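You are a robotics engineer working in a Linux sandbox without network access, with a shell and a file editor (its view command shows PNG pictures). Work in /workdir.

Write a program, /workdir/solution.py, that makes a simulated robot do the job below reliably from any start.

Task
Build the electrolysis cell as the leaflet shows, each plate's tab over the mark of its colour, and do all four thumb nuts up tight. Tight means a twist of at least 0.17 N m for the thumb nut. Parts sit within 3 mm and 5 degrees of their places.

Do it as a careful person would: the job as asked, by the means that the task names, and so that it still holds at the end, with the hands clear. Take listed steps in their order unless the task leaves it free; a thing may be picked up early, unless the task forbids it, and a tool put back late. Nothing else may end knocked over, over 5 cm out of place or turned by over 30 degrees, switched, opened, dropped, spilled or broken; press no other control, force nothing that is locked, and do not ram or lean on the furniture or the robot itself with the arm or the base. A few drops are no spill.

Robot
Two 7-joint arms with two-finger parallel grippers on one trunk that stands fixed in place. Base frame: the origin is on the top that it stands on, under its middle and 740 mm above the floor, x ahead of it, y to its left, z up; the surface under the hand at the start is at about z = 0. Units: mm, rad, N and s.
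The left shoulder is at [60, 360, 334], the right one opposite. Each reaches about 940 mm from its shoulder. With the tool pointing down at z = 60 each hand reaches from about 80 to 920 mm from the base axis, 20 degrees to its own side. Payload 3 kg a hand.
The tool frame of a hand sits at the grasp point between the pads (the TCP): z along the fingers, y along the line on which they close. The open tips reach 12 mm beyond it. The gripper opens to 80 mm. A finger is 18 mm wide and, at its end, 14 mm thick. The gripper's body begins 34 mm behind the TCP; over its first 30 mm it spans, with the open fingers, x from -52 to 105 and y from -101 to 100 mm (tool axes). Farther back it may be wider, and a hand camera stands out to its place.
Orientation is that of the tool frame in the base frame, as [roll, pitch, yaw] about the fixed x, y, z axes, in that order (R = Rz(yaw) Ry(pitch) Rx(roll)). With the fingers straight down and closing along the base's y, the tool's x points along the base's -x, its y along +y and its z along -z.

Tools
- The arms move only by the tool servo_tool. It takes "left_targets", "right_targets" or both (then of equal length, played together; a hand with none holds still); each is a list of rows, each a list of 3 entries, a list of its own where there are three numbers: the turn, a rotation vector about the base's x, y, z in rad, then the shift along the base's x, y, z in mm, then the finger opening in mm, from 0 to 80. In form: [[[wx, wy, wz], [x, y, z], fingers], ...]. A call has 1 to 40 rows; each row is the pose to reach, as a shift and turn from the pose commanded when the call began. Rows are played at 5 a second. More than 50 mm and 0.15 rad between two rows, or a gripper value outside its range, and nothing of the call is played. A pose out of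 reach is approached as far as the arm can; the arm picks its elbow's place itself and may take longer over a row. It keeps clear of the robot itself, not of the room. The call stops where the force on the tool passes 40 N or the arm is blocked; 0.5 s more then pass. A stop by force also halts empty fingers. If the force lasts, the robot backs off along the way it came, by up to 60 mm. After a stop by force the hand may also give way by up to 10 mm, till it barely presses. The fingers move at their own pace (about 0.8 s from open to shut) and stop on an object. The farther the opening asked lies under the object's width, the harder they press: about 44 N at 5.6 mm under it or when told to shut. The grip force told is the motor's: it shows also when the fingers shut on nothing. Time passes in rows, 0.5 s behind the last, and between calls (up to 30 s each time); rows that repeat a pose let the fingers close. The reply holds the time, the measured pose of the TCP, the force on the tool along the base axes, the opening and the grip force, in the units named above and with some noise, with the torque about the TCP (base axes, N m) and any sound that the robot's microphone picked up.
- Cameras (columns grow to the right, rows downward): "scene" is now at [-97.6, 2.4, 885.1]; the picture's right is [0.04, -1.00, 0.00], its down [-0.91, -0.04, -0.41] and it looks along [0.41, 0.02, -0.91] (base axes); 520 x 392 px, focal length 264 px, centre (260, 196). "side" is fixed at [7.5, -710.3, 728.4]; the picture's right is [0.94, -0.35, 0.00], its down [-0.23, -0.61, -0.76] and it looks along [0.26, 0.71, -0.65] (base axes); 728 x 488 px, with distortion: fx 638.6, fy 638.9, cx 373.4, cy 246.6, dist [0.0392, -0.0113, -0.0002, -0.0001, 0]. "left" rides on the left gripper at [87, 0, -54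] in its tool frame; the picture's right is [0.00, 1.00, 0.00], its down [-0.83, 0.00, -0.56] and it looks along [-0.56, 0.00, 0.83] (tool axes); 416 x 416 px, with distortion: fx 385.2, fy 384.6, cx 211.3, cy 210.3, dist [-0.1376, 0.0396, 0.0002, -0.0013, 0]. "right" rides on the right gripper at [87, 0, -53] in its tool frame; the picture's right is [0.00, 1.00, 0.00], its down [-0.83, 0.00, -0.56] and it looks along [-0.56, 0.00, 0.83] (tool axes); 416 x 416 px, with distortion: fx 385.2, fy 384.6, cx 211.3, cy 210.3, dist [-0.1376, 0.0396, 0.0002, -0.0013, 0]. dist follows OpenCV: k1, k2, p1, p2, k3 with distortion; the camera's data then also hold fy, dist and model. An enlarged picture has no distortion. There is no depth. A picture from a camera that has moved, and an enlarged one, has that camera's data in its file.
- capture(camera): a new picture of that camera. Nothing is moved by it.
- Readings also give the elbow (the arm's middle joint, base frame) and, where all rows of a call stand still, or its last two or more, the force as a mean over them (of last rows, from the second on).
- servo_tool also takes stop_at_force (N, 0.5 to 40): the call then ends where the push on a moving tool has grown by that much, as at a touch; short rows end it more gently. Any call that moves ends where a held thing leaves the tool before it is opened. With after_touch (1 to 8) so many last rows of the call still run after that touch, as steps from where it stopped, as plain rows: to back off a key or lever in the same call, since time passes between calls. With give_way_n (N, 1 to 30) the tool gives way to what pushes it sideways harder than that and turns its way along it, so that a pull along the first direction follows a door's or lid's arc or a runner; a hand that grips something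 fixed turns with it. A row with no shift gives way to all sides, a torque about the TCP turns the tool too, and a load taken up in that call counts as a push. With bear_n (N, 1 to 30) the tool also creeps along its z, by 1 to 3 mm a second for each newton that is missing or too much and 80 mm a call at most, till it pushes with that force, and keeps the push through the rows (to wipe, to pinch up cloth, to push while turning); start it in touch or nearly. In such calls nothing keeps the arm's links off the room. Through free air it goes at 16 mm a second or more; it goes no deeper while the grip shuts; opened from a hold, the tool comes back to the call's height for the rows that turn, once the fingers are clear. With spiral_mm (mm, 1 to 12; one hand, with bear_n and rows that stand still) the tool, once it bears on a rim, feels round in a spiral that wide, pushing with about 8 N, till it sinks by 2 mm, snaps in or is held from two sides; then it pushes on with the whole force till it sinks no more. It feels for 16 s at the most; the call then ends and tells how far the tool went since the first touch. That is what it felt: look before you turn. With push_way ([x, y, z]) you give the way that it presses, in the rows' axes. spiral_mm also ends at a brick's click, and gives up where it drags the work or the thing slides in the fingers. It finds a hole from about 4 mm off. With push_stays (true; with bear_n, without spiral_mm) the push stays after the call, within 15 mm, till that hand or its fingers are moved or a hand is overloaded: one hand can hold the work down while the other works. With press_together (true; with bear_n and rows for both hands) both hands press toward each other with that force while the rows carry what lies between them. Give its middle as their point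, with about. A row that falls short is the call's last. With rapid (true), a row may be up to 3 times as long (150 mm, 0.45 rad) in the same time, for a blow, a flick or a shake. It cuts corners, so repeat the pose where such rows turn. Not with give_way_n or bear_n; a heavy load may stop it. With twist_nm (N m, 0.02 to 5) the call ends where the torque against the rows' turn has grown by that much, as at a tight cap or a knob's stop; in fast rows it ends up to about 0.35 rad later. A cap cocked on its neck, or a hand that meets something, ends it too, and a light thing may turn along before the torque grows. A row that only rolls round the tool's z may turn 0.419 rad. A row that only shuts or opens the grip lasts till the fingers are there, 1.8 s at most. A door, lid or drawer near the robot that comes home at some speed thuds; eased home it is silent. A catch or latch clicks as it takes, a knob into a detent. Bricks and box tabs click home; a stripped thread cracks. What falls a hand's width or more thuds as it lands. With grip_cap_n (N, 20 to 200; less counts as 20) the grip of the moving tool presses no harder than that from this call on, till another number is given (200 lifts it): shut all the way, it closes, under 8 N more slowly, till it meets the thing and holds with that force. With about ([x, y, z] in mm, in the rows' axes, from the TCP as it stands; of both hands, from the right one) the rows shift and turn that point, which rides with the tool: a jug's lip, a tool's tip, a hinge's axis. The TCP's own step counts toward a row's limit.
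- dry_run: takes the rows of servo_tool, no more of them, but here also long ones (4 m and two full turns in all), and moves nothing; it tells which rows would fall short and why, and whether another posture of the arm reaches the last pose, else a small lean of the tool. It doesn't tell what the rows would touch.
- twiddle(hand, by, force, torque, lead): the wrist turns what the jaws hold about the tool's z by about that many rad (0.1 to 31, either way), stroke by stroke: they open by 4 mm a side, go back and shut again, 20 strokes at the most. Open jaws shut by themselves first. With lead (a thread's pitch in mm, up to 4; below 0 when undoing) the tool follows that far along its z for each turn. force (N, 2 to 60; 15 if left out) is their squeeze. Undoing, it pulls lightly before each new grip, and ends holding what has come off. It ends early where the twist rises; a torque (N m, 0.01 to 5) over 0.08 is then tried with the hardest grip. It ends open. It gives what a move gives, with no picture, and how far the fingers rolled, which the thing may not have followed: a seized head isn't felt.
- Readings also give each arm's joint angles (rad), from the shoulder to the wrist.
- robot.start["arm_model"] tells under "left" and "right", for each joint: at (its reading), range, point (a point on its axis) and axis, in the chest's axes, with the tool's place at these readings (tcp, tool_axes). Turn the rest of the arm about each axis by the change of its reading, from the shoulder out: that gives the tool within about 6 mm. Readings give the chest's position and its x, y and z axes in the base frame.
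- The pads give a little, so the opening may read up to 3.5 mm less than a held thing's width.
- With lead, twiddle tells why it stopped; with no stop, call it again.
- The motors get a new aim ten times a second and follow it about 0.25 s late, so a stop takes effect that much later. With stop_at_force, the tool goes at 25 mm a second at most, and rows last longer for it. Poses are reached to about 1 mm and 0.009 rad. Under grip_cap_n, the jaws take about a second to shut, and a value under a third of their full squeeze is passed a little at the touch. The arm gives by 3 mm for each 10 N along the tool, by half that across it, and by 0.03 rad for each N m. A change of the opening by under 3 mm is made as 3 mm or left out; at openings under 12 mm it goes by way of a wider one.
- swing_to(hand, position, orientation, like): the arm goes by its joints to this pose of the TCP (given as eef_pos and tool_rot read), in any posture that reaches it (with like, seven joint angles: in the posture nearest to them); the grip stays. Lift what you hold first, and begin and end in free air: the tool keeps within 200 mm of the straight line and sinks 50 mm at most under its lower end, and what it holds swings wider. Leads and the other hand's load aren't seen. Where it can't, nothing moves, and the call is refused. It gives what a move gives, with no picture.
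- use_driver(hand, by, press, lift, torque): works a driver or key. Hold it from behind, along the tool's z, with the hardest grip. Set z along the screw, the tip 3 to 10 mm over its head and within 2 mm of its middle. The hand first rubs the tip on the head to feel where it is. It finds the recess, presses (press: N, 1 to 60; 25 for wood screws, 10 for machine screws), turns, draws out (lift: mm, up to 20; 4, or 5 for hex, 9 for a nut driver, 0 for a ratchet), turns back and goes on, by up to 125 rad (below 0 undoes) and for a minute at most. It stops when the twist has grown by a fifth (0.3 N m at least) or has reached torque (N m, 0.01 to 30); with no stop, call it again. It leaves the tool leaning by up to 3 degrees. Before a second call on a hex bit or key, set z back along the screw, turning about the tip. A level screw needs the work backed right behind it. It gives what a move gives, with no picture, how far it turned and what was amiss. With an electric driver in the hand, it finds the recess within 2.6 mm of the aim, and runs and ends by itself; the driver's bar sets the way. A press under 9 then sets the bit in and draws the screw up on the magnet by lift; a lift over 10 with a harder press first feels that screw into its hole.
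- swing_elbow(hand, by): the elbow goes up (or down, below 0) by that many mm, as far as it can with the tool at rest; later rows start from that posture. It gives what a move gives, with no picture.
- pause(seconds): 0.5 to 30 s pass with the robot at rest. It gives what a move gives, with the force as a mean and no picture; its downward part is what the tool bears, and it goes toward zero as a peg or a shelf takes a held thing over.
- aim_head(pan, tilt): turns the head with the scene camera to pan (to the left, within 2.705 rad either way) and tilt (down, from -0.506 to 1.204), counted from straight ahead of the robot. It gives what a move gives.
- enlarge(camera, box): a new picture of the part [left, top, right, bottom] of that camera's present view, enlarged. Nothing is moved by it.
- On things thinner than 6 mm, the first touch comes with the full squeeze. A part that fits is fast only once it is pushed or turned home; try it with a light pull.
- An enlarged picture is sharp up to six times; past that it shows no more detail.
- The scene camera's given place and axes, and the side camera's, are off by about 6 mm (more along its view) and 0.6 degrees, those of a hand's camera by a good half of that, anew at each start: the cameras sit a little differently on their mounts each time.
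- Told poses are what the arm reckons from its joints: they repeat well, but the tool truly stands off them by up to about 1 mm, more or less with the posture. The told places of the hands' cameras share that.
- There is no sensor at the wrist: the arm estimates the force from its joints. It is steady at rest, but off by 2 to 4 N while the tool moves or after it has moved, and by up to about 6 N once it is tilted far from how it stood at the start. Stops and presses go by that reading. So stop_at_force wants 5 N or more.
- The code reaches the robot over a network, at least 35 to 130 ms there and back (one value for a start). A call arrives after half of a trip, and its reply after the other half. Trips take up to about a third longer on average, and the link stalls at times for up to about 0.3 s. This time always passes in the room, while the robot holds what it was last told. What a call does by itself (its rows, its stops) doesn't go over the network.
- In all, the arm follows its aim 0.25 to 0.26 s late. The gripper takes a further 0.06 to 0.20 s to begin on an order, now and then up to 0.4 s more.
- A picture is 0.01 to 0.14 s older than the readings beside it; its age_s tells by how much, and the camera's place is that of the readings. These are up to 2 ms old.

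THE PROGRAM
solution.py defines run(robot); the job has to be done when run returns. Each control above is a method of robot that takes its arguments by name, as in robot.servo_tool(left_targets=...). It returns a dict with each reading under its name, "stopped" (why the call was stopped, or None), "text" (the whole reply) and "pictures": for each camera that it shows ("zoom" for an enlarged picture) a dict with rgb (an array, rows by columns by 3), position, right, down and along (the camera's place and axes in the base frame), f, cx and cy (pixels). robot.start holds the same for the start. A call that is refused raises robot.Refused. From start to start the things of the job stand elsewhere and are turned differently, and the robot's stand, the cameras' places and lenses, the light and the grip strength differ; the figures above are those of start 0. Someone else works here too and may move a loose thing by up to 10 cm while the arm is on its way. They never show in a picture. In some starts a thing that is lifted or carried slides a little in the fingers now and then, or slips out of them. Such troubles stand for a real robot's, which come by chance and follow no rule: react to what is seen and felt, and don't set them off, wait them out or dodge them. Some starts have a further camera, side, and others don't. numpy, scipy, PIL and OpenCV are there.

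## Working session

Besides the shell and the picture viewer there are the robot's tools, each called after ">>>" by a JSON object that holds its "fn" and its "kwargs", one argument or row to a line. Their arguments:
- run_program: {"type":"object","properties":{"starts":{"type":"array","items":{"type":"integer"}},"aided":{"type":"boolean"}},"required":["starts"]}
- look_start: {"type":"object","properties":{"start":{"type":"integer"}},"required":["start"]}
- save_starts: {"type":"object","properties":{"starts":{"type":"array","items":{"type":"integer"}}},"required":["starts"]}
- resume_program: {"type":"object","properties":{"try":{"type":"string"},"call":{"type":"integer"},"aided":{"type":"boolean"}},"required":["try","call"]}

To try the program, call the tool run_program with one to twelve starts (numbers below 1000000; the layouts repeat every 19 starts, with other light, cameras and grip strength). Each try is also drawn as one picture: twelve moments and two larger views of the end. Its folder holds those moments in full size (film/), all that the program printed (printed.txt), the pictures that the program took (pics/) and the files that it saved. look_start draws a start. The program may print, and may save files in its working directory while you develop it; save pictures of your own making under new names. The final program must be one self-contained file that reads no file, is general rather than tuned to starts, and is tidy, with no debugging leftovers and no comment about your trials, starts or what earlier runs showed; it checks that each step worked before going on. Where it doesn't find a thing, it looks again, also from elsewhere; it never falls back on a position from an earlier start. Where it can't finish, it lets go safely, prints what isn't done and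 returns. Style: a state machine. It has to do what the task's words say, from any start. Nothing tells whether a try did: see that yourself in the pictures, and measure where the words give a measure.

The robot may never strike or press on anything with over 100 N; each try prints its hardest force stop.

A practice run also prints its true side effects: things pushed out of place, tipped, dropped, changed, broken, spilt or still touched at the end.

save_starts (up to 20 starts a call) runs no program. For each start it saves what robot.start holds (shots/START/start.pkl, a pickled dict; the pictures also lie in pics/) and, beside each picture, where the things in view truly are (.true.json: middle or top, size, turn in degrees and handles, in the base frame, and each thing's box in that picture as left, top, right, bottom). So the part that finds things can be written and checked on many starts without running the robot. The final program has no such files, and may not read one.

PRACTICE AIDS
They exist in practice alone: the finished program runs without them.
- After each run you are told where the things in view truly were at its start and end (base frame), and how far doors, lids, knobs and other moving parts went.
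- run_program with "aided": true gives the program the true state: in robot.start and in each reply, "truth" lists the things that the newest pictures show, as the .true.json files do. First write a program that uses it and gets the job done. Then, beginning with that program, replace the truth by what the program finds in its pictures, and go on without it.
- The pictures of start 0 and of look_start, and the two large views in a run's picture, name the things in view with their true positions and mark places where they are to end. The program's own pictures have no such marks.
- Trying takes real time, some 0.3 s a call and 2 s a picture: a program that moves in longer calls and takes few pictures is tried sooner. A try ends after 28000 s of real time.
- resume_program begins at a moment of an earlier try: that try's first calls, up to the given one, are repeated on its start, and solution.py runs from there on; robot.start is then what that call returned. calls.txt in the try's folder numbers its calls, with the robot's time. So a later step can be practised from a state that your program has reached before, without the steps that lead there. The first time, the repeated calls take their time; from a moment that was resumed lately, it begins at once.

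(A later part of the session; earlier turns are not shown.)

```bash
cd /workdir/dev; ls -la; cat m0_head.py m1_body.py m2_arms.py
```

```text
total 112
drwxr-xr-x 2 agent agent  4096 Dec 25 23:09 .
drwxr-xr-x 8 agent agent  4096 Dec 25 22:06 ..
-rw-r--r-- 1 agent agent   578 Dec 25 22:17 an3.py
-rw-r--r-- 1 agent agent  2199 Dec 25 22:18 an4.py
-rw-r--r-- 1 agent agent  2270 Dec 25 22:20 an5.py
-rw-r--r-- 1 agent agent  2988 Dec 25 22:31 an6.py
-rw-r--r-- 1 agent agent  1397 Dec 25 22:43 dbg.py
-rw-r--r-- 1 agent agent  1739 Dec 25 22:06 e1.py
-rw-r--r-- 1 agent agent  1898 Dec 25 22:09 e2.py
-rw-r--r-- 1 agent agent  2679 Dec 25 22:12 e3.py
-rw-r--r-- 1 agent agent  2356 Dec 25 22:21 e4.py
-rw-r--r-- 1 agent agent  2812 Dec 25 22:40 e5.py
-rw-r--r-- 1 agent agent  3014 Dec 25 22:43 e6.py
-rw-r--r-- 1 agent agent  3054 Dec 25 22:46 e7.py
-rw-r--r-- 1 agent agent   956 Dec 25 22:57 e8.py
-rw-r--r-- 1 agent agent  6125 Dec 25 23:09 e9.py
-rw-r--r-- 1 agent agent  2128 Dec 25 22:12 kin0.py
-rw-r--r-- 1 agent agent  1866 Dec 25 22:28 m0_head.py
-rw-r--r-- 1 agent agent 11759 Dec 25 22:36 m1_body.py
-rw-r--r-- 1 agent agent  2892 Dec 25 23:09 m2_arms.py
-rw-r--r-- 1 agent agent   796 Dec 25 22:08 mont.py
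-rw-r--r-- 1 agent agent   638 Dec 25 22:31 par3.pkl
-rw-r--r-- 1 agent agent   959 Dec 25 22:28 t1.py
-rw-r--r-- 1 agent agent  3782 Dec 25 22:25 v0.py
-rw-r--r-- 1 agent agent  2236 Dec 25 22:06 xlib.py
"""Builds the electrolysis cell: five sheets, the top block, two clamp bars and four thumb nuts.

The head camera finds things roughly. The hand cameras, calibrated on the cell's coloured marks,
fit edge models of the parts before each grip, in the grip, and after each part is put on.
Lengths are in mm, angles in rad; a pose is a 4 x 4 matrix in the base frame.
"""
import itertools
import math
from dataclasses import dataclass, field

import cv2
import numpy as np
from scipy.spatial.transform import Rotation

HANDS = ("left", "right")
OTHER = {"left": "right", "right": "left"}


class Trouble(Exception):
    """A step did not work out; the state machine decides what to try next."""


# ---------------------------------------------------------------- poses

def pose(shift=(0, 0, 0), turn=(0, 0, 0)):
    """The pose with this position and rotation vector."""
    T = np.eye(4)
    T[:3, :3] = Rotation.from_rotvec(np.array(turn, float)).as_matrix()
    T[:3, 3] = shift
    return T


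def flat(x, y, z, yaw):
    return pose((x, y, z), (0, 0, yaw))


def moved(T, shift):
    """T shifted along the base axes."""
    return pose(shift) @ T


def inverse(T):
    return np.linalg.inv(T)


def carry(T, points):
    return np.asarray(points, float) @ T[:3, :3].T + T[:3, 3]


def turn_of(R):
    return Rotation.from_matrix(R[:3, :3]).as_rotvec()


def yaw_of(T):
    return math.atan2(T[1, 0], T[0, 0])


def tilt_of(T):
    return math.acos(min(1.0, abs(T[2, 2])))


def apart(A, B):
    """The distance and the angle between two poses."""
    return np.linalg.norm(A[:3, 3] - B[:3, 3]), np.linalg.norm(turn_of(A @ inverse(B)))


def between(A, B, share):
    T = pose(turn=share * turn_of(B @ inverse(A))) @ A
    T[:3, 3] = A[:3, 3] + share * (B[:3, 3] - A[:3, 3])
    return T


DOWN = pose(turn=(math.pi, 0, 0))
HALF_TURN = pose(turn=(0, 0, math.pi))


# ---------------------------------------------------------------- the arms
# The right arm is modelled; the left one is its mirror image.

LINKS = ((0, 333, 0), (0, 0, -1), (0, 316, 1), (82.5, 0, 1), (-82.5, 384, -1), (0, 0, 1), (88, 0, 1))
FOOT = np.array([60.0, -360.0, 1.0])
TOOL_LENGTH = 207.0
JOINT_SIGN = np.array([1, 1, 1, -1, 1, -1, 1.0])
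JOINT_ZERO = np.array([0, 0, 0, 0, 0, math.pi, math.pi])
JOINT_LOW = np.array([-2.86, -1.725, -2.86, 0.11, -2.86, -0.57, -3.645])
JOINT_HIGH = np.array([2.86, 1.725, 2.86, 3.035, 2.86, 3.12, 2.075])
MIRROR = {"right": np.eye(4), "left": np.diag([1.0, -1, 1, 1])}
PARKED = np.array([0.3, -0.45, 0, 1.4, 0, 1.6, -0.8])

# Spheres that cover an arm: link, centre in the link's frame, radius.
SPHERES = np.array(
    [(0, 0, 0, 40, 78), (0, 0, 0, 90, 72), (0, -85, 0, 50, 70),
     (1, 0, 0, -190, 60), (1, 0, 0, -130, 60), (1, 0, -35, -70, 60), (1, 0, -30, 0, 60), (1, 0, -70, 0, 60),
     (2, 0, 0, 30, 60), (2, 0, 0, 70, 60), (2, 0, -70, 35, 60), (2, 0, -120, 0, 60), (2, 0, -170, 0, 60),
     (3, 0, 0, -100, 58), (3, 40, 30, -40, 56), (3, 82, 60, 0, 55), (3, 82, 20, 0, 55),
     (4, 0, 0, 20, 55), (4, 0, 0, 60, 55), (4, -45, 45, 30, 56), (4, -82, 100, 0, 58),
     (5, 0, 0, -230, 58), (5, 0, 35, -180, 50), (5, 0, 75, -130, 32), (5, 0, 82, -80, 34),
     (5, 0, 50, 0, 52), (5, 0, 70, 0, 50), (6, 0, 0, 0, 52), (6, 88, 32, 0, 48), (6, 88, -10, 0, 48),
     (7, 0, 0, -140, 47), (7, 0, -65, -122, 28), (7, 87, 0, -54, 22), (7, 55, 0, -75, 22), (7, -20, 0, -70, 32)]
    + [(7, 0, y, z, 33) for y in (-68, -34, 0, 34, 68) for z in (-66, -80)], float)
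SPHERE_LINK = SPHERES[:, 0].astype(int)
RADII = SPHERES[:, 4]
UPPER, LOWER = SPHERE_LINK <= 2, SPHERE_LINK >= 5
MOVING = SPHERE_LINK >= 3
# The post that carries the head leans back from the origin.
POST = np.array([(-8, 0, 20, 48), (-5, 0, 60, 30)] + [(-25 - 0.17 * z, 0, z, 30) for z in range(100, 900, 40)], float)
BODY_MARGIN = 31.0
FINGERTIPS = np.array([(x, y, 12.0) for x in (-48, 48) for y in (-56, 56)])


def link_step(i, angle):
    a, d, sin_twist = LINKS[i]
    cos_twist = 1 - abs(sin_twist)
    c, s = np.cos(angle), np.sin(angle)
    zero = np.zeros_like(c)
    rows = [[c, -s, zero, zero + a],
            [s * cos_twist, c * cos_twist, zero - sin_twist, zero - d * sin_twist],
            [s * sin_twist, c * sin_twist, zero + cos_twist, zero + d * cos_twist],
            [zero, zero, zero, zero + 1]]
    return np.moveaxis(np.array(rows), -1, 0)


def link_frames(q):
    """The right arm's eight frames, the last one at the TCP, for each row of joint angles."""
    q = np.atleast_2d(q) * JOINT_SIGN + JOINT_ZERO
    frames = [np.tile(pose(FOOT), (len(q), 1, 1))]
    for i in range(7):
        frames.append(frames[-1] @ link_step(i, q[:, i]))
    frames[7][:, :3, 3] += TOOL_LENGTH * frames[7][:, :3, 2]
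    return np.stack(frames, 1)


def tool_poses(hand, q):
    return MIRROR[hand] @ link_frames(q)[:, 7] @ MIRROR[hand]


def sphere_centres(hand, q):
    frames = link_frames(q)[:, SPHERE_LINK]
    centres = np.einsum("nkij,kj->nki", frames[..., :3, :3], SPHERES[:, 1:4]) + frames[..., :3, 3]
    return centres @ MIRROR[hand][:3, :3]


def postures(hand, T):
    """Joint angles that give the tool pose T, in closed form for a sweep of the last joint."""
    T = MIRROR[hand] @ T @ MIRROR[hand]
    q7 = np.linspace(JOINT_LOW[6], JOINT_HIGH[6], 150) + JOINT_ZERO[6]
    R6 = T[:3, :3] @ link_step(6, q7)[:, :3, :3].transpose(0, 2, 1)
    to_shoulder = FOOT + (0, 0, 333) - (T[:3, 3] - TOOL_LENGTH * T[:3, 2] - 88 * R6[:, :, 0])
    upper, fore = math.hypot(82.5, 316), math.hypot(82.5, 384)
    cos_elbow = (upper ** 2 + fore ** 2 - (to_shoulder ** 2).sum(1)) / (2 * upper * fore)
    q4 = np.arccos(np.clip(cos_elbow, -1, 1)) - math.pi - math.atan2(82.5, 316) - math.atan2(82.5, 384)
    vx = 82.5 - 82.5 * np.cos(q4) - 316 * np.sin(q4)
    vy = 82.5 * np.sin(q4) - 316 * np.cos(q4) - 384
    v6 = np.einsum("nij,ni->nj", R6, to_shoulder)
    good = np.flatnonzero((abs(cos_elbow) < 0.995) & (abs(v6[:, 2]) < abs(vx)))
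    q5 = np.arcsin(v6[good, 2] / vx[good])
    q5 = np.concatenate([q5, math.pi - q5])
    q4, q7, R6, vx, vy, v6 = (a[np.tile(good, 2)] for a in (q4, q7, R6, vx, vy, v6))
    q6 = np.arctan2(vy, vx * np.cos(q5)) - np.arctan2(v6[:, 1], v6[:, 0])
    R3 = R6 @ (link_step(3, q4) @ link_step(4, q5) @ link_step(5, q6))[:, :3, :3].transpose(0, 2, 1)
    q = np.concatenate([
        np.stack([np.arctan2(s * R3[:, 1, 2], s * R3[:, 0, 2]), s * np.arccos(np.clip(R3[:, 2, 2], -1, 1)),
                  np.arctan2(s * R3[:, 2, 1], -s * R3[:, 2, 0]), q4, q5, q6, q7], 1) for s in (1, -1)])
    middle = (JOINT_LOW + JOINT_HIGH) / 2
    q = ((q - JOINT_ZERO) * JOINT_SIGN - middle + math.pi) % math.tau - math.pi + middle
    return q[((q > JOINT_LOW) & (q < JOINT_HIGH)).all(1) & (abs(q[:, 2]) < 2.0)]


def follow(hand, q, goal):
    """The postures along a straight move from q to the pose goal, or None if it falls short."""
    start = link_frames(q)[0, 7]
    goal = MIRROR[hand] @ goal @ MIRROR[hand]
    distance, angle = apart(start, goal)
    steps = max(1, math.ceil(distance / 25), math.ceil(angle / 0.15))
    path, q = [], np.array(q, float)
    for step in range(1, steps + 1):
        aim = between(start, goal, step / steps)
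        for _ in range(12):
            frames = link_frames(q)[0]
            tool = frames[7]
            error = np.r_[aim[:3, 3] - tool[:3, 3], 300 * turn_of(aim[:3, :3] @ tool[:3, :3].T)]
            if np.linalg.norm(error) < 0.5:
                break
            axes = frames[1:, :3, 2] * JOINT_SIGN[:, None]
            J = np.c_[np.cross(axes, tool[:3, 3] - frames[1:, :3, 3]), 300 * axes].T
            for _ in range(2):
                change = J.T @ np.linalg.solve(J @ J.T + 25 * np.eye(6), error)
                J = J * ~(((q >= JOINT_HIGH) & (change > 0)) | ((q <= JOINT_LOW) & (change < 0)))
            q = np.clip(q + change, JOINT_LOW, JOINT_HIGH)
        else:
            return None
        path.append(q)


def gaps(centres, radii, others, other_radii):
    """The least gap between two sets of spheres, for each posture."""
    squares = ((centres ** 2).sum(-1)[..., None] + (others ** 2).sum(-1)[..., None, :]
               - 2 * centres @ np.swapaxes(others, -1, -2))
    return (np.sqrt(np.maximum(squares, 0)) - radii[:, None] - other_radii).min((1, 2))


def off_slab(points, T, half):
    """How far points lie outside a box with the pose T and these half sizes."""
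    d = abs((points - T[:3, 3]) @ T[:3, :3]) - half
    return np.linalg.norm(np.maximum(d, 0), axis=-1) + np.minimum(d.max(-1), 0)


LEAFLET_HALF = np.array([210.0, 96.5, 132.5])


class Room:
    """What the arms have to keep clear of. The leaflet's y axis points to the wall behind it."""

    def __init__(self):
        self.leaflet = None
        self.cell = None

    def off_leaflet(self, points):
        local = (points - self.leaflet[:3, 3]) @ self.leaflet[:3, :3]
        slope = np.array([0, -LEAFLET_HALF[2], LEAFLET_HALF[1]]) / math.hypot(*LEAFLET_HALF[1:])
        stand = np.maximum(off_slab(points, self.leaflet, LEAFLET_HALF), local @ slope - 3)
        return np.minimum(stand, self.leaflet[0, 3] + LEAFLET_HALF[1] + 25 - points[..., 0])

    def clearance(self, hand, q, other=PARKED, travelling=False):
        """The room to spare for each posture; below 0 the posture is too close to something."""
        centres = sphere_centres(hand, q)
        moving, radii = centres[:, MOVING], RADII[MOVING]
        spare = [gaps(centres[:, LOWER], RADII[LOWER], centres[:, UPPER], RADII[UPPER]) - BODY_MARGIN,
                 gaps(moving, radii, sphere_centres(OTHER[hand], other)[0], RADII) - BODY_MARGIN,
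                 gaps(moving, radii, POST[:, :3], POST[:, 3]) - BODY_MARGIN]
        arm = SPHERE_LINK[MOVING] < 7
        spare.append((moving[:, arm, 2] - radii[arm]).min(1) - 50)
        if travelling:
            tools = tool_poses(hand, q)
            tips = FINGERTIPS @ tools[:, :3, :3].transpose(0, 2, 1) + tools[:, None, :3, 3]
            moving, radii = np.concatenate([moving, tips], 1), np.r_[radii, np.zeros(len(FINGERTIPS))]
            spare.append((moving[..., 2] - radii).min(1) - 55)
            if self.cell is not None:
                body = off_slab(moving, self.cell @ pose((0, 0, 45)), np.array([75, 55, 45])) - radii
                spare.append(body.min(1) - 12)
        if self.leaflet is not None:
            spare.append((self.off_leaflet(moving) - radii).min(1) - (25 if travelling else 12))
        return np.min(spare, 0)

    def posture(self, hand, T, near=None, travelling=False):
        """The best clear posture for the tool pose T and its cost, or (None, inf)."""
        q = postures(hand, T)
        if len(q) == 0:
            return None, math.inf
        spare = self.clearance(hand, q, travelling=travelling)
        slack = np.minimum(q - JOINT_LOW, JOINT_HIGH - q)
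        cost = (np.maximum(0, 1 - slack / (0.3, 0.3, 0.3, 0.12, 0.3, 0.3, 0.45)) ** 2).sum(1) * 2
        cost += 2.5 * np.maximum(0, 1 - spare / 25) + 0.25 * q[:, 2] ** 2 + 0.4 * q[:, 4] ** 2
        if near is not None:
            cost += 0.12 * abs(q - near).sum(1)
        cost[spare < 0] = math.inf
        best = cost.argmin()
        return (q[best], cost[best]) if cost[best] < math.inf else (None, math.inf)

    def leg_clear(self, hand, a, b, other):
        """Whether the joints can go straight from a to b, no closer to anything than at the ends."""
        q = np.linspace(a, b, 3 + int(abs(b - a).max() / 0.06))
        tools = tool_poses(hand, q)[:, :3, 3]
        chord = np.linspace(tools[0], tools[-1], 30)
        if np.linalg.norm(tools[:, None] - chord, axis=2).min(1).max() > 160:
            return False
        if tools[:, 2].min() < min(tools[0, 2], tools[-1, 2]) - 35:
            return False
        spare = self.clearance(hand, q, other, travelling=True)
        return spare.min() >= min(0, spare[0], spare[-1]) - 1.5

    def route(self, hand, start, goal, other):
        """The postures to swing through from start to goal: the shortest chain of clear legs."""
        if self.leg_clear(hand, start, goal, other):
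            return [goal]
        stops = [start, goal]
        for end in (start, goal):
            tool = tool_poses(hand, end)[0]
            outward = tool[:3, 3] - MIRROR[hand][:3, :3] @ FOOT
            outward *= (1, 1, 0) / np.linalg.norm(outward[:2])
            for out, up in ((0, 90), (90, 70), (-70, 130)):
                path = follow(hand, end, moved(tool, out * outward + (0, 0, up)))
                if path is not None:
                    stops.append(path[-1])
        for q1, q7 in itertools.product((-1.2, -0.5, 0.1, 0.6, 1.0), (start[6], goal[6])):
            stops.append(np.array([q1, -0.15, 0, 2.2, 0, 1.1, q7]))
        stops = np.array(stops)
        usable = self.clearance(hand, stops, other, travelling=True) > 5
        usable[:2] = True
        stops = stops[usable]
        length = abs(stops[:, None] - stops).max(2) + 0.2 * abs(stops[:, None] - stops).sum(2) + 0.8
        frontier, seen = [(0.0, [0])], set()
        while frontier:
            frontier.sort(key=lambda entry: entry[0] + length[entry[1][-1], 1] * (entry[1][-1] != 1))
            so_far, chain = frontier.pop(0)
            last = chain[-1]
            if last in seen or (len(chain) > 1 and not self.leg_clear(hand, stops[chain[-2]], stops[last], other)):
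                continue
            if last == 1:
                return list(stops[chain[1:]])
            seen.add(last)
            frontier += [(so_far + length[last, n], chain + [n]) for n in range(len(stops)) if n not in seen]
        raise Trouble(f"the {hand} arm has no clear way")



class Arms:
    """The robot's controls, in terms of poses."""

    def __init__(self, robot, room):
        self.robot, self.room, self.reading = robot, room, robot.start
        self.opening = {hand: 80.0 for hand in HANDS}
        self.aim = {hand: self.tool(hand) for hand in HANDS}

    def call(self, control, **arguments):
        try:
            reply = getattr(self.robot, control)(**arguments)
        except self.robot.Refused as refusal:
            raise Trouble(f"{control} was refused: {refusal}") from refusal
        if "left_eef_pos" in reply:
            self.reading = reply
        return reply

    def tool(self, hand):
        T = pose(self.reading[f"{hand}_eef_pos"])
        T[:3, :3] = Rotation.from_euler("xyz", self.reading[f"{hand}_tool_rot"]).as_matrix()
        return T

    def joints(self, hand):
        return np.array(self.reading[f"{hand}_joint angles"], float)

    def width(self, hand):
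        return self.reading[f"{hand}_gripper_width"]

    def play(self, hand, rows, goal=None, **options):
        """Plays rows that lead to the goal, and keeps track of the pose that the arm is told to hold."""
        reply = self.call("servo_tool", **{f"{hand}_targets": rows}, **options)
        tool = self.tool(hand)
        arrived = goal is not None and reply["stopped"] is None and apart(tool, goal)[0] < 2.5
        self.aim[hand] = between(goal, tool, 0.3) if arrived else tool
        return reply

    def rows(self, hand, goal, step=45.0):
        """The rows of a straight move from the present pose."""
        tool = self.aim[hand]
        shift, turn = goal[:3, 3] - tool[:3, 3], turn_of(goal @ inverse(tool))
        count = min(38, max(1, math.ceil(np.linalg.norm(shift) / step), math.ceil(np.linalg.norm(turn) / 0.14)))
        return [[(turn * n / count).tolist(), (shift * n / count).tolist(), self.opening[hand]]
                for n in range(1, count + 1)]

    def still(self, hand, count):
        return [[[0, 0, 0], [0, 0, 0], self.opening[hand]]] * count

    def slide(self, hand, goal, step=45.0, **options):
        """Moves straight toward the goal; tells whether something stopped the move."""
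        return self.play(hand, self.rows(hand, goal, step), goal, **options)["stopped"] is not None

    def fingers(self, hand, opening, **options):
        self.opening[hand] = float(np.clip(opening, 0, 80))
        return self.play(hand, self.still(hand, 1), self.aim[hand], **options)

    def swing(self, hand, q):
        T = tool_poses(hand, q)[0]
        self.call("swing_to", hand=hand, position=T[:3, 3].tolist(), like=q.tolist(),
                  orientation=Rotation.from_matrix(T[:3, :3]).as_euler("xyz").tolist())
        self.aim[hand] = self.tool(hand)

    def travel(self, hand, q):
        for stop in self.room.route(hand, self.joints(hand), q, self.joints(OTHER[hand])):
            self.swing(hand, stop)
```

```bash
cd /workdir/dev; cat dbg.py e9.py v0.py mont.py; ls /workdir /workdir/runs /workdir/shots
```

```text
import pickle, time
_LOG = []
_call = Arms.call
def _logged(self, control, **a):
    r = _call(self, control, **a)
    _LOG.append((control, a, r))
    return r
Arms.call = _logged
def _save(): pickle.dump(_LOG, open('log.pkl', 'wb'))
def extra(r): return [l for l in r['text'].split('\n') if l and not l.startswith(('left_','right_','chest','head','clock','truth'))]
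def say(A, h, tag, goal=None):
    r = A.reading; T = A.tool(h)
    print(len(_LOG), 't', r['clock'], tag, h, T[:3,3].round(1), '' if goal is None else 'err %s %s' % ((T[:3,3]-goal[:3,3]).round(1), (turn_of(T@inverse(goal))*1e3).round(0)), 'F', r[h+'_wrist_force'], 'M', r[h+'_moment'], 'w', r[h+'_gripper_width'], r[h+'_gripper_force'], (r['stopped'] or '')[:90], [l[:150] for l in extra(r) if not l.startswith(('stop','left j','right j'))])
def zoomat(A, p, half):
    S = A.robot.start['pictures']['scene']
    d=np.array(p)-S['position']; u=S['cx']+S['f']*d@S['right']/(d@S['along']); v=S['cy']+S['f']*d@S['down']/(d@S['along'])
    A.call('enlarge', camera='scene', box=[int(u-half*1.33),int(v-half),int(u+half*1.33),int(v+half)])
def zoomside(A, p, half):
    S = A.robot.start['pictures']['side']
    d=np.array(p)-S['position']; u=S['cx']+S['f']*d@S['right']/(d@S['along']); v=S['cy']+S['f']*d@S['down']/(d@S['along'])
    A.call('enlarge', camera='side', box=[int(u-half*1.5),int(v-half),int(u+half*1.5),int(v+half)])
CAM = np.array([87,0,-53.5])
def run(robot):
    room = Room(); A = Arms(robot, room); rng = np.random.default_rng(1); D = []
    truth = robot.start['truth']
    def cap(h, tag):
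        r = A.call('capture', camera=h); D.append(dict(tag=tag, hand=h, pic=r['pictures'][h], tool=A.tool(h), width=A.width(h), truth=r['truth']))
    def goto(h, T):
        path = follow(h, A.joints(h), T); q,c = room.posture(h, T, A.joints(h))
        if q is None: return False
        if path is not None and abs(path[-1]-q).max()<.7 and room.clearance(h,path,travelling=True).min()>-5: A.slide(h,T)
        else: A.travel(h,q)
        return True
    def lookpose(h, p, dist, leans=(0,-.3,.3)):
        best=(math.inf,None)
        for yaw in np.arange(12)*math.tau/12:
            for lean in leans:
                T = flat(0,0,0,yaw)@DOWN@pose(turn=(0,lean,0)); T[:3,3] = p - T[:3,:3]@(CAM+dist*np.array([-.45,0,.893]))
                c = room.posture(h,T,A.joints(h),True)[1]+abs(lean-leans[0])
                if c<best[0]: best=(c,T)
        return best
    try:
        rows=[[[0,0,0],[-25*k,0,30*k],80] for k in (1,2,3,4)]
        A.call('servo_tool',left_targets=rows,right_targets=rows)
        for h in HANDS: A.travel(h,PARKED)
        S = A.call('capture',camera='scene')['pictures']['scene']; D.append(dict(tag='scene',pic=S,truth=truth))
        R = np.array([S['right'],S['down'],S['along']])
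        for x0,x1 in ((-20,330),(330,760)):
            for y0,y1 in ((-600,-200),(-200,200),(200,600)):
                P = (np.array([(x,y,0) for x in(x0,x1) for y in(y0,y1)]+([(760,y,270) for y in(y0,y1)] if x0>0 and y0==-200 else []))-S['position'])@R.T
                uv = P[:,:2]/P[:,2:]*S['f']+(S['cx'],S['cy']); lo=np.maximum(uv.min(0)-2,0); hi=np.minimum(uv.max(0)+2,(520,392))
                r = A.call('enlarge',camera='scene',box=[int(v) for v in (*lo,*hi)]); D.append(dict(tag='tile',pic=r['pictures']['zoom']))
        def tp(t): return flat(*t['centre'],math.radians(t['yaw']))
        room.leaflet = tp([t for t in truth if t['name']=='leaflet'][0]); cell = room.cell = tp([t for t in truth if t['name']=='cell base'][0]); cell[2,3]=0
        parts = [t for t in truth if t['name'].split()[-1] in('gasket','plate','frame','block','bar','nut')]
        plan = {h:[] for h in HANDS}
        for t in parts:
            T = tp(t)
            if 'anode' in t['name']: T = T@pose((12,0,0))
            if 'cathode' in t['name']: T = T@pose((-12,0,0))
            if 'bar' in t['name']: T = T@flat(0,0,0,math.pi/2)
            t['T']=T; opts=[]
            for h in HANDS:
                for f in ((0,math.pi) if 'nut' not in t['name'] else np.arange(8)*math.pi/4):
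                    G=T@flat(0,0,5,f)@DOWN
                    opts.append((room.posture(h,G)[1]+room.posture(h,moved(G,(0,0,110)))[1]+room.posture(h,moved(G,(0,0,45)))[1],h,G))
            c,h,G=min(opts,key=lambda o:o[0]); print(t['name'],t['centre'],h,round(c,2))
            if c==math.inf: h='right' if T[1,3]>0 else 'left'; G=None
            plan[h].append((t,G))
        for h in ('right','left'):
            base = moved(cell,(*rng.normal(0,6,2),0))
            def views(y): 
                F=flat(*base[:2,3],0,y)
                return [F@flat(25,0,185,-1.2)@DOWN, F@flat(25,0,185,1.2)@DOWN, F@flat(85,15,185,0)@DOWN, F@flat(15,-15,125,0)@DOWN]
            y=min(np.arange(8)*math.pi/4,key=lambda y:sum(room.posture(h,T,None,True)[1] for T in views(y)))
            for T in views(y):
                if goto(h,T): cap(h,'calib')
            A.slide(h,moved(A.tool(h),(0,0,60)))
            for name in (('gasket','plate','frame'),('bar',)):
                p=np.mean([t['centre'] for t in parts if t['name'].split()[-1] in name],0)
                if (p[1]>0)==(h=='left'):
                    c,T=lookpose(h,p*(1,1,0),400,(-.3,0,.3))
                    if T is not None and goto(h,T): cap(h,'tray')
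            for t,G in plan[h]:
              try:
                if G is None:
                    c,T=lookpose(h,np.array(t['centre']),220)
                    if T is not None and goto(h,T): cap(h,'far '+t['name']); D[-1]['part']=t
                    continue
                if goto(h,moved(G,(*rng.normal(0,6,2),110))):
                    cap(h,'high '+t['name']); D[-1]['part']=t
                    A.slide(h,moved(G,(0,0,45))); cap(h,'low '+t['name']); D[-1]['part']=t
                    if ('anode' in t['name'] or 'block' in t['name'] or 'bar' in t['name'] or 'cathode' in t['name']) and t['tilt']==0 and t['foot_top_z'][0] in (0,14,18):
                        thin = 'plate' in t['name']; depth = (3.5 if 'anode' in t['name'] else 8) if thin else 5
                        G=moved(G,(0,0,depth-5)); A.fingers(h,30 if 'bar' in t['name'] else 68)
                        if not A.slide(h,G,step=10,stop_at_force=8):
                            A.fingers(h,0,grip_cap_n=20 if thin else 30); w=[A.width(h)]; cap(h,'held '+t['name']); D[-1]['part']=t
                            A.slide(h,moved(G,(0,0,30)),step=15); A.slide(h,moved(G,(0,0,110))); w.append(A.width(h)); cap(h,'held '+t['name']); D[-1]['part']=t
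                            q0=A.joints(h); q1=room.posture(h,cell@flat(0,0,130,math.pi/2*('bar' in t['name']))@DOWN,q0)[0]
                            if q1 is not None and w[-1]>10:
                                A.travel(h,q1); w.append(A.width(h)); cap(h,'over '+t['name']); D[-1]['part']=t
                                A.travel(h,q0); w.append(A.width(h)); cap(h,'held '+t['name']); D[-1]['part']=t
                            A.slide(h,moved(G,(0,0,12))); A.slide(h,G,step=5,stop_at_force=6); w.append(A.width(h)); print('CARRY',t['name'],depth,w,A.reading[h+'_gripper_force'])
                            A.fingers(h,30 if 'bar' in t['name'] else 68)
                    A.slide(h,moved(G,(0,0,110))); A.fingers(h,80)
              except Trouble as e: print('TROUBLE',t['name'],e)
            A.travel(h,PARKED)
    finally:
        pickle.dump(D,open('data.pkl','wb'))
        print([ (i,c,r['stopped'][:60]) for i,(c,a,r) in enumerate(_LOG) if r.get('stopped') and 'as much' not in r['stopped']])
import numpy as np, cv2, math
from scipy.spatial.transform import Rotation as Rot
from scipy.optimize import least_squares
def rv(v): return Rot.from_rotvec(v).as_matrix()
class V:
    def __init__(s,pic):
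        s.rgb=pic['rgb']; s.p0=np.array(pic['position'],float); A=np.array([pic['right'],pic['down'],pic['along']],float).T
        u,_,w=np.linalg.svd(A); s.R0=u@w; s.f=np.array([pic['f'],pic.get('fy',pic['f'])]); s.c=np.array([pic['cx'],pic['cy']])-.5; s.d=np.array(pic.get('dist',np.zeros(5)),float)
        s.img=cv2.GaussianBlur(s.rgb.astype(np.float32),(0,0),.6); s.fix(np.zeros(6))
    def fix(s,e): s.p=s.p0+s.R0@e[:3]; s.R=s.R0@rv(e[3:]); return s
    def pr(s,P):
        Q=(np.asarray(P,float)-s.p)@s.R; x=Q[...,0]/Q[...,2]; y=Q[...,1]/Q[...,2]; r=x*x+y*y; k1,k2,p1,p2,k3=s.d
        g=1+r*(k1+r*(k2+r*k3))
        return np.stack([x*g+2*p1*x*y+p2*(r+2*x*x),y*g+p1*(r+2*y*y)+2*p2*x*y],-1)*s.f+s.c
    def ortho(s,o,ax,ay,w,h,res):
        X,Y=np.meshgrid(np.arange(-w,w,res),np.arange(-h,h,res)); uv=s.pr(np.array(o)+X[...,None]*ax+Y[...,None]*ay).astype(np.float32)
        return cv2.remap(s.rgb,uv[...,0],uv[...,1],cv2.INTER_CUBIC)
    def ray(s,uv):
        K=np.array([[s.f[0],0,s.c[0]],[0,s.f[1],s.c[1]],[0,0,1]]); xy=cv2.undistortPointsIter(np.array(uv,float).reshape(-1,1,2),K,s.d,None,None,(3,30,1e-9)).reshape(-1,2)
        return np.c_[xy,np.ones(len(xy))]@s.R.T
    def pl(s,uv,z):
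        d=s.ray(uv); return s.p+d*((z-s.p[2])/d[:,2])[:,None]
def line(a,b,n=None):
    a,b=np.array(a,float),np.array(b,float); n=n or 14; t=np.linspace(.08,.92,n)[:,None]
    return np.c_[a+(b-a)*t,np.tile((b-a)/np.linalg.norm(b-a),(n,1))]
def rect(x0,x1,y0,y1,z,n=None): 
    c=[(x0,y0,z),(x1,y0,z),(x1,y1,z),(x0,y1,z)]; return np.vstack([line(c[i],c[(i+1)%4],n) for i in range(4)])
def circ(x,y,z,r,n=16):
    a=np.arange(n)*2*np.pi/n; return np.c_[x+r*np.cos(a),y+r*np.sin(a),np.full(n,z),-np.sin(a),np.cos(a),0*a]
def posed(E,p,R): return np.c_[E[:,:3]@R.T+p,E[:,3:]@R.T]
def match(v,E,r):
    u=v.pr(E[:,:3]); t=v.pr(E[:,:3]+.1*E[:,3:])-u; t/=np.linalg.norm(t,axis=1)[:,None]; n=np.c_[-t[:,1],t[:,0]]
    s=np.arange(-r-1,r+1.01,.5); pr=0
    for k in(-1,0,1):
        m=(u[:,None]+s[None,:,None]*n[:,None]+k*t[:,None]).astype(np.float32); pr=pr+cv2.remap(v.img,m[...,0],m[...,1],cv2.INTER_LINEAR)/3
    g=np.linalg.norm(pr[:,2:]-pr[:,:-2],axis=2); s=s[1:-1]
    pk=(g[:,1:-1]>=g[:,2:])&(g[:,1:-1]>g[:,:-2]); sc=g[:,1:-1]*pk*np.exp(-.5*(s[1:-1]/r)**2); i=sc.argmax(1)+1; a=np.arange(len(i))
    l,c,h=g[a,i-1],g[a,i],g[a,i+1]; d=s[i]+.5*np.clip(.5*(l-h)/np.minimum(l-2*c+h,-1e-6),-1,1)
    H,W=v.rgb.shape[:2]; ok=(sc.max(1)>6)&(u[:,0]>3)&(u[:,0]<W-4)&(u[:,1]>3)&(u[:,1]<H-4)
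    return u+d[:,None]*n,n,ok
def fit(views,model,par,free,radii=(8,6,4,3,2,2,1.5)):
    par=dict(par)
    for r in radii:
        def setv(pp):
            e=np.array([pp.get('e%d'%i,0) for i in range(6)])
            for v in views: v.fix(e)
        setv(par); ms=[match(v,model(par,v),r) for v in views]
        def res(x):
            pp=dict(par,**dict(zip(free,x))); setv(pp)
            return np.concatenate([((v.pr(model(pp,v)[:,:3])-u)*n).sum(1)[ok] for v,(u,n,ok) in zip(views,ms)]+[[pp.get('e%d'%i,0)/(30 if i<3 else .02) for i in range(6)]]*20)
        o=least_squares(res,[par.get(k,0) for k in free],loss='cauchy',f_scale=max(.25,r/6),x_scale='jac')
        par.update(zip(free,o.x)); rr=res(o.x)
    print('rms',np.median(abs(rr))*1.48,len(rr),{k:round(float(par[k]),4 if k in('e3','e4','e5','yaw') else 2) for k in free})
    return par
def draw(v,E,k=2):
    im=cv2.resize(v.rgb[:,:,::-1],None,fx=k,fy=k,interpolation=cv2.INTER_CUBIC)
    for u in v.pr(E[:,:3]): cv2.circle(im,tuple(int(x) for x in np.round(((u+.5)*k-.5)*8)),8,(0,255,0),-1,cv2.LINE_AA,3)
    return im
import sys,cv2,numpy as np
def mont(ims,cols,w,out,labels=None):
    T=[]
    for i,im in enumerate(ims):
        im=cv2.resize(im,(w,int(round(im.shape[0]*w/im.shape[1]))),interpolation=cv2.INTER_AREA if w<im.shape[1] else cv2.INTER_CUBIC)
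        if labels: cv2.putText(im,str(labels[i]),(4,16),0,0.5,(0,0,0),3);cv2.putText(im,str(labels[i]),(4,16),0,0.5,(0,255,255),1)
        T.append(im)
    h=max(t.shape[0] for t in T)
    T=[np.pad(t,((0,h-t.shape[0]),(0,0),(0,0))) for t in T]
    while len(T)%cols: T.append(T[0]*0)
    cv2.imwrite(out,np.vstack([np.hstack(T[i:i+cols]) for i in range(0,len(T),cols)]))
if __name__=='__main__':
    f=sys.argv[4:]
    mont([cv2.imread(x) for x in f],int(sys.argv[2]),int(sys.argv[3]),'/workdir/v/'+sys.argv[1]+'.png',[x.split('/')[-1][:-4] for x in f])
/workdir:
dev
pics
runs
shots
solution.py
start0
v

/workdir/runs:
002_start0
003_start0
004_start0
005_start0
006_start0
007_start0
008_start0
009_start0
010_start0
011_start0
012_start0
013_start0
014_start0
015_start1
015_start2
015_start3
015_start4
016_start10
016_start11
016_start12
016_start13
016_start14
016_start15
016_start16
016_start5
016_start6
016_start7
016_start8
016_start9

/workdir/shots:
0
1
10
11
12
13
14
15
16
17
18
2
3
4
5
6
7
8
9
```

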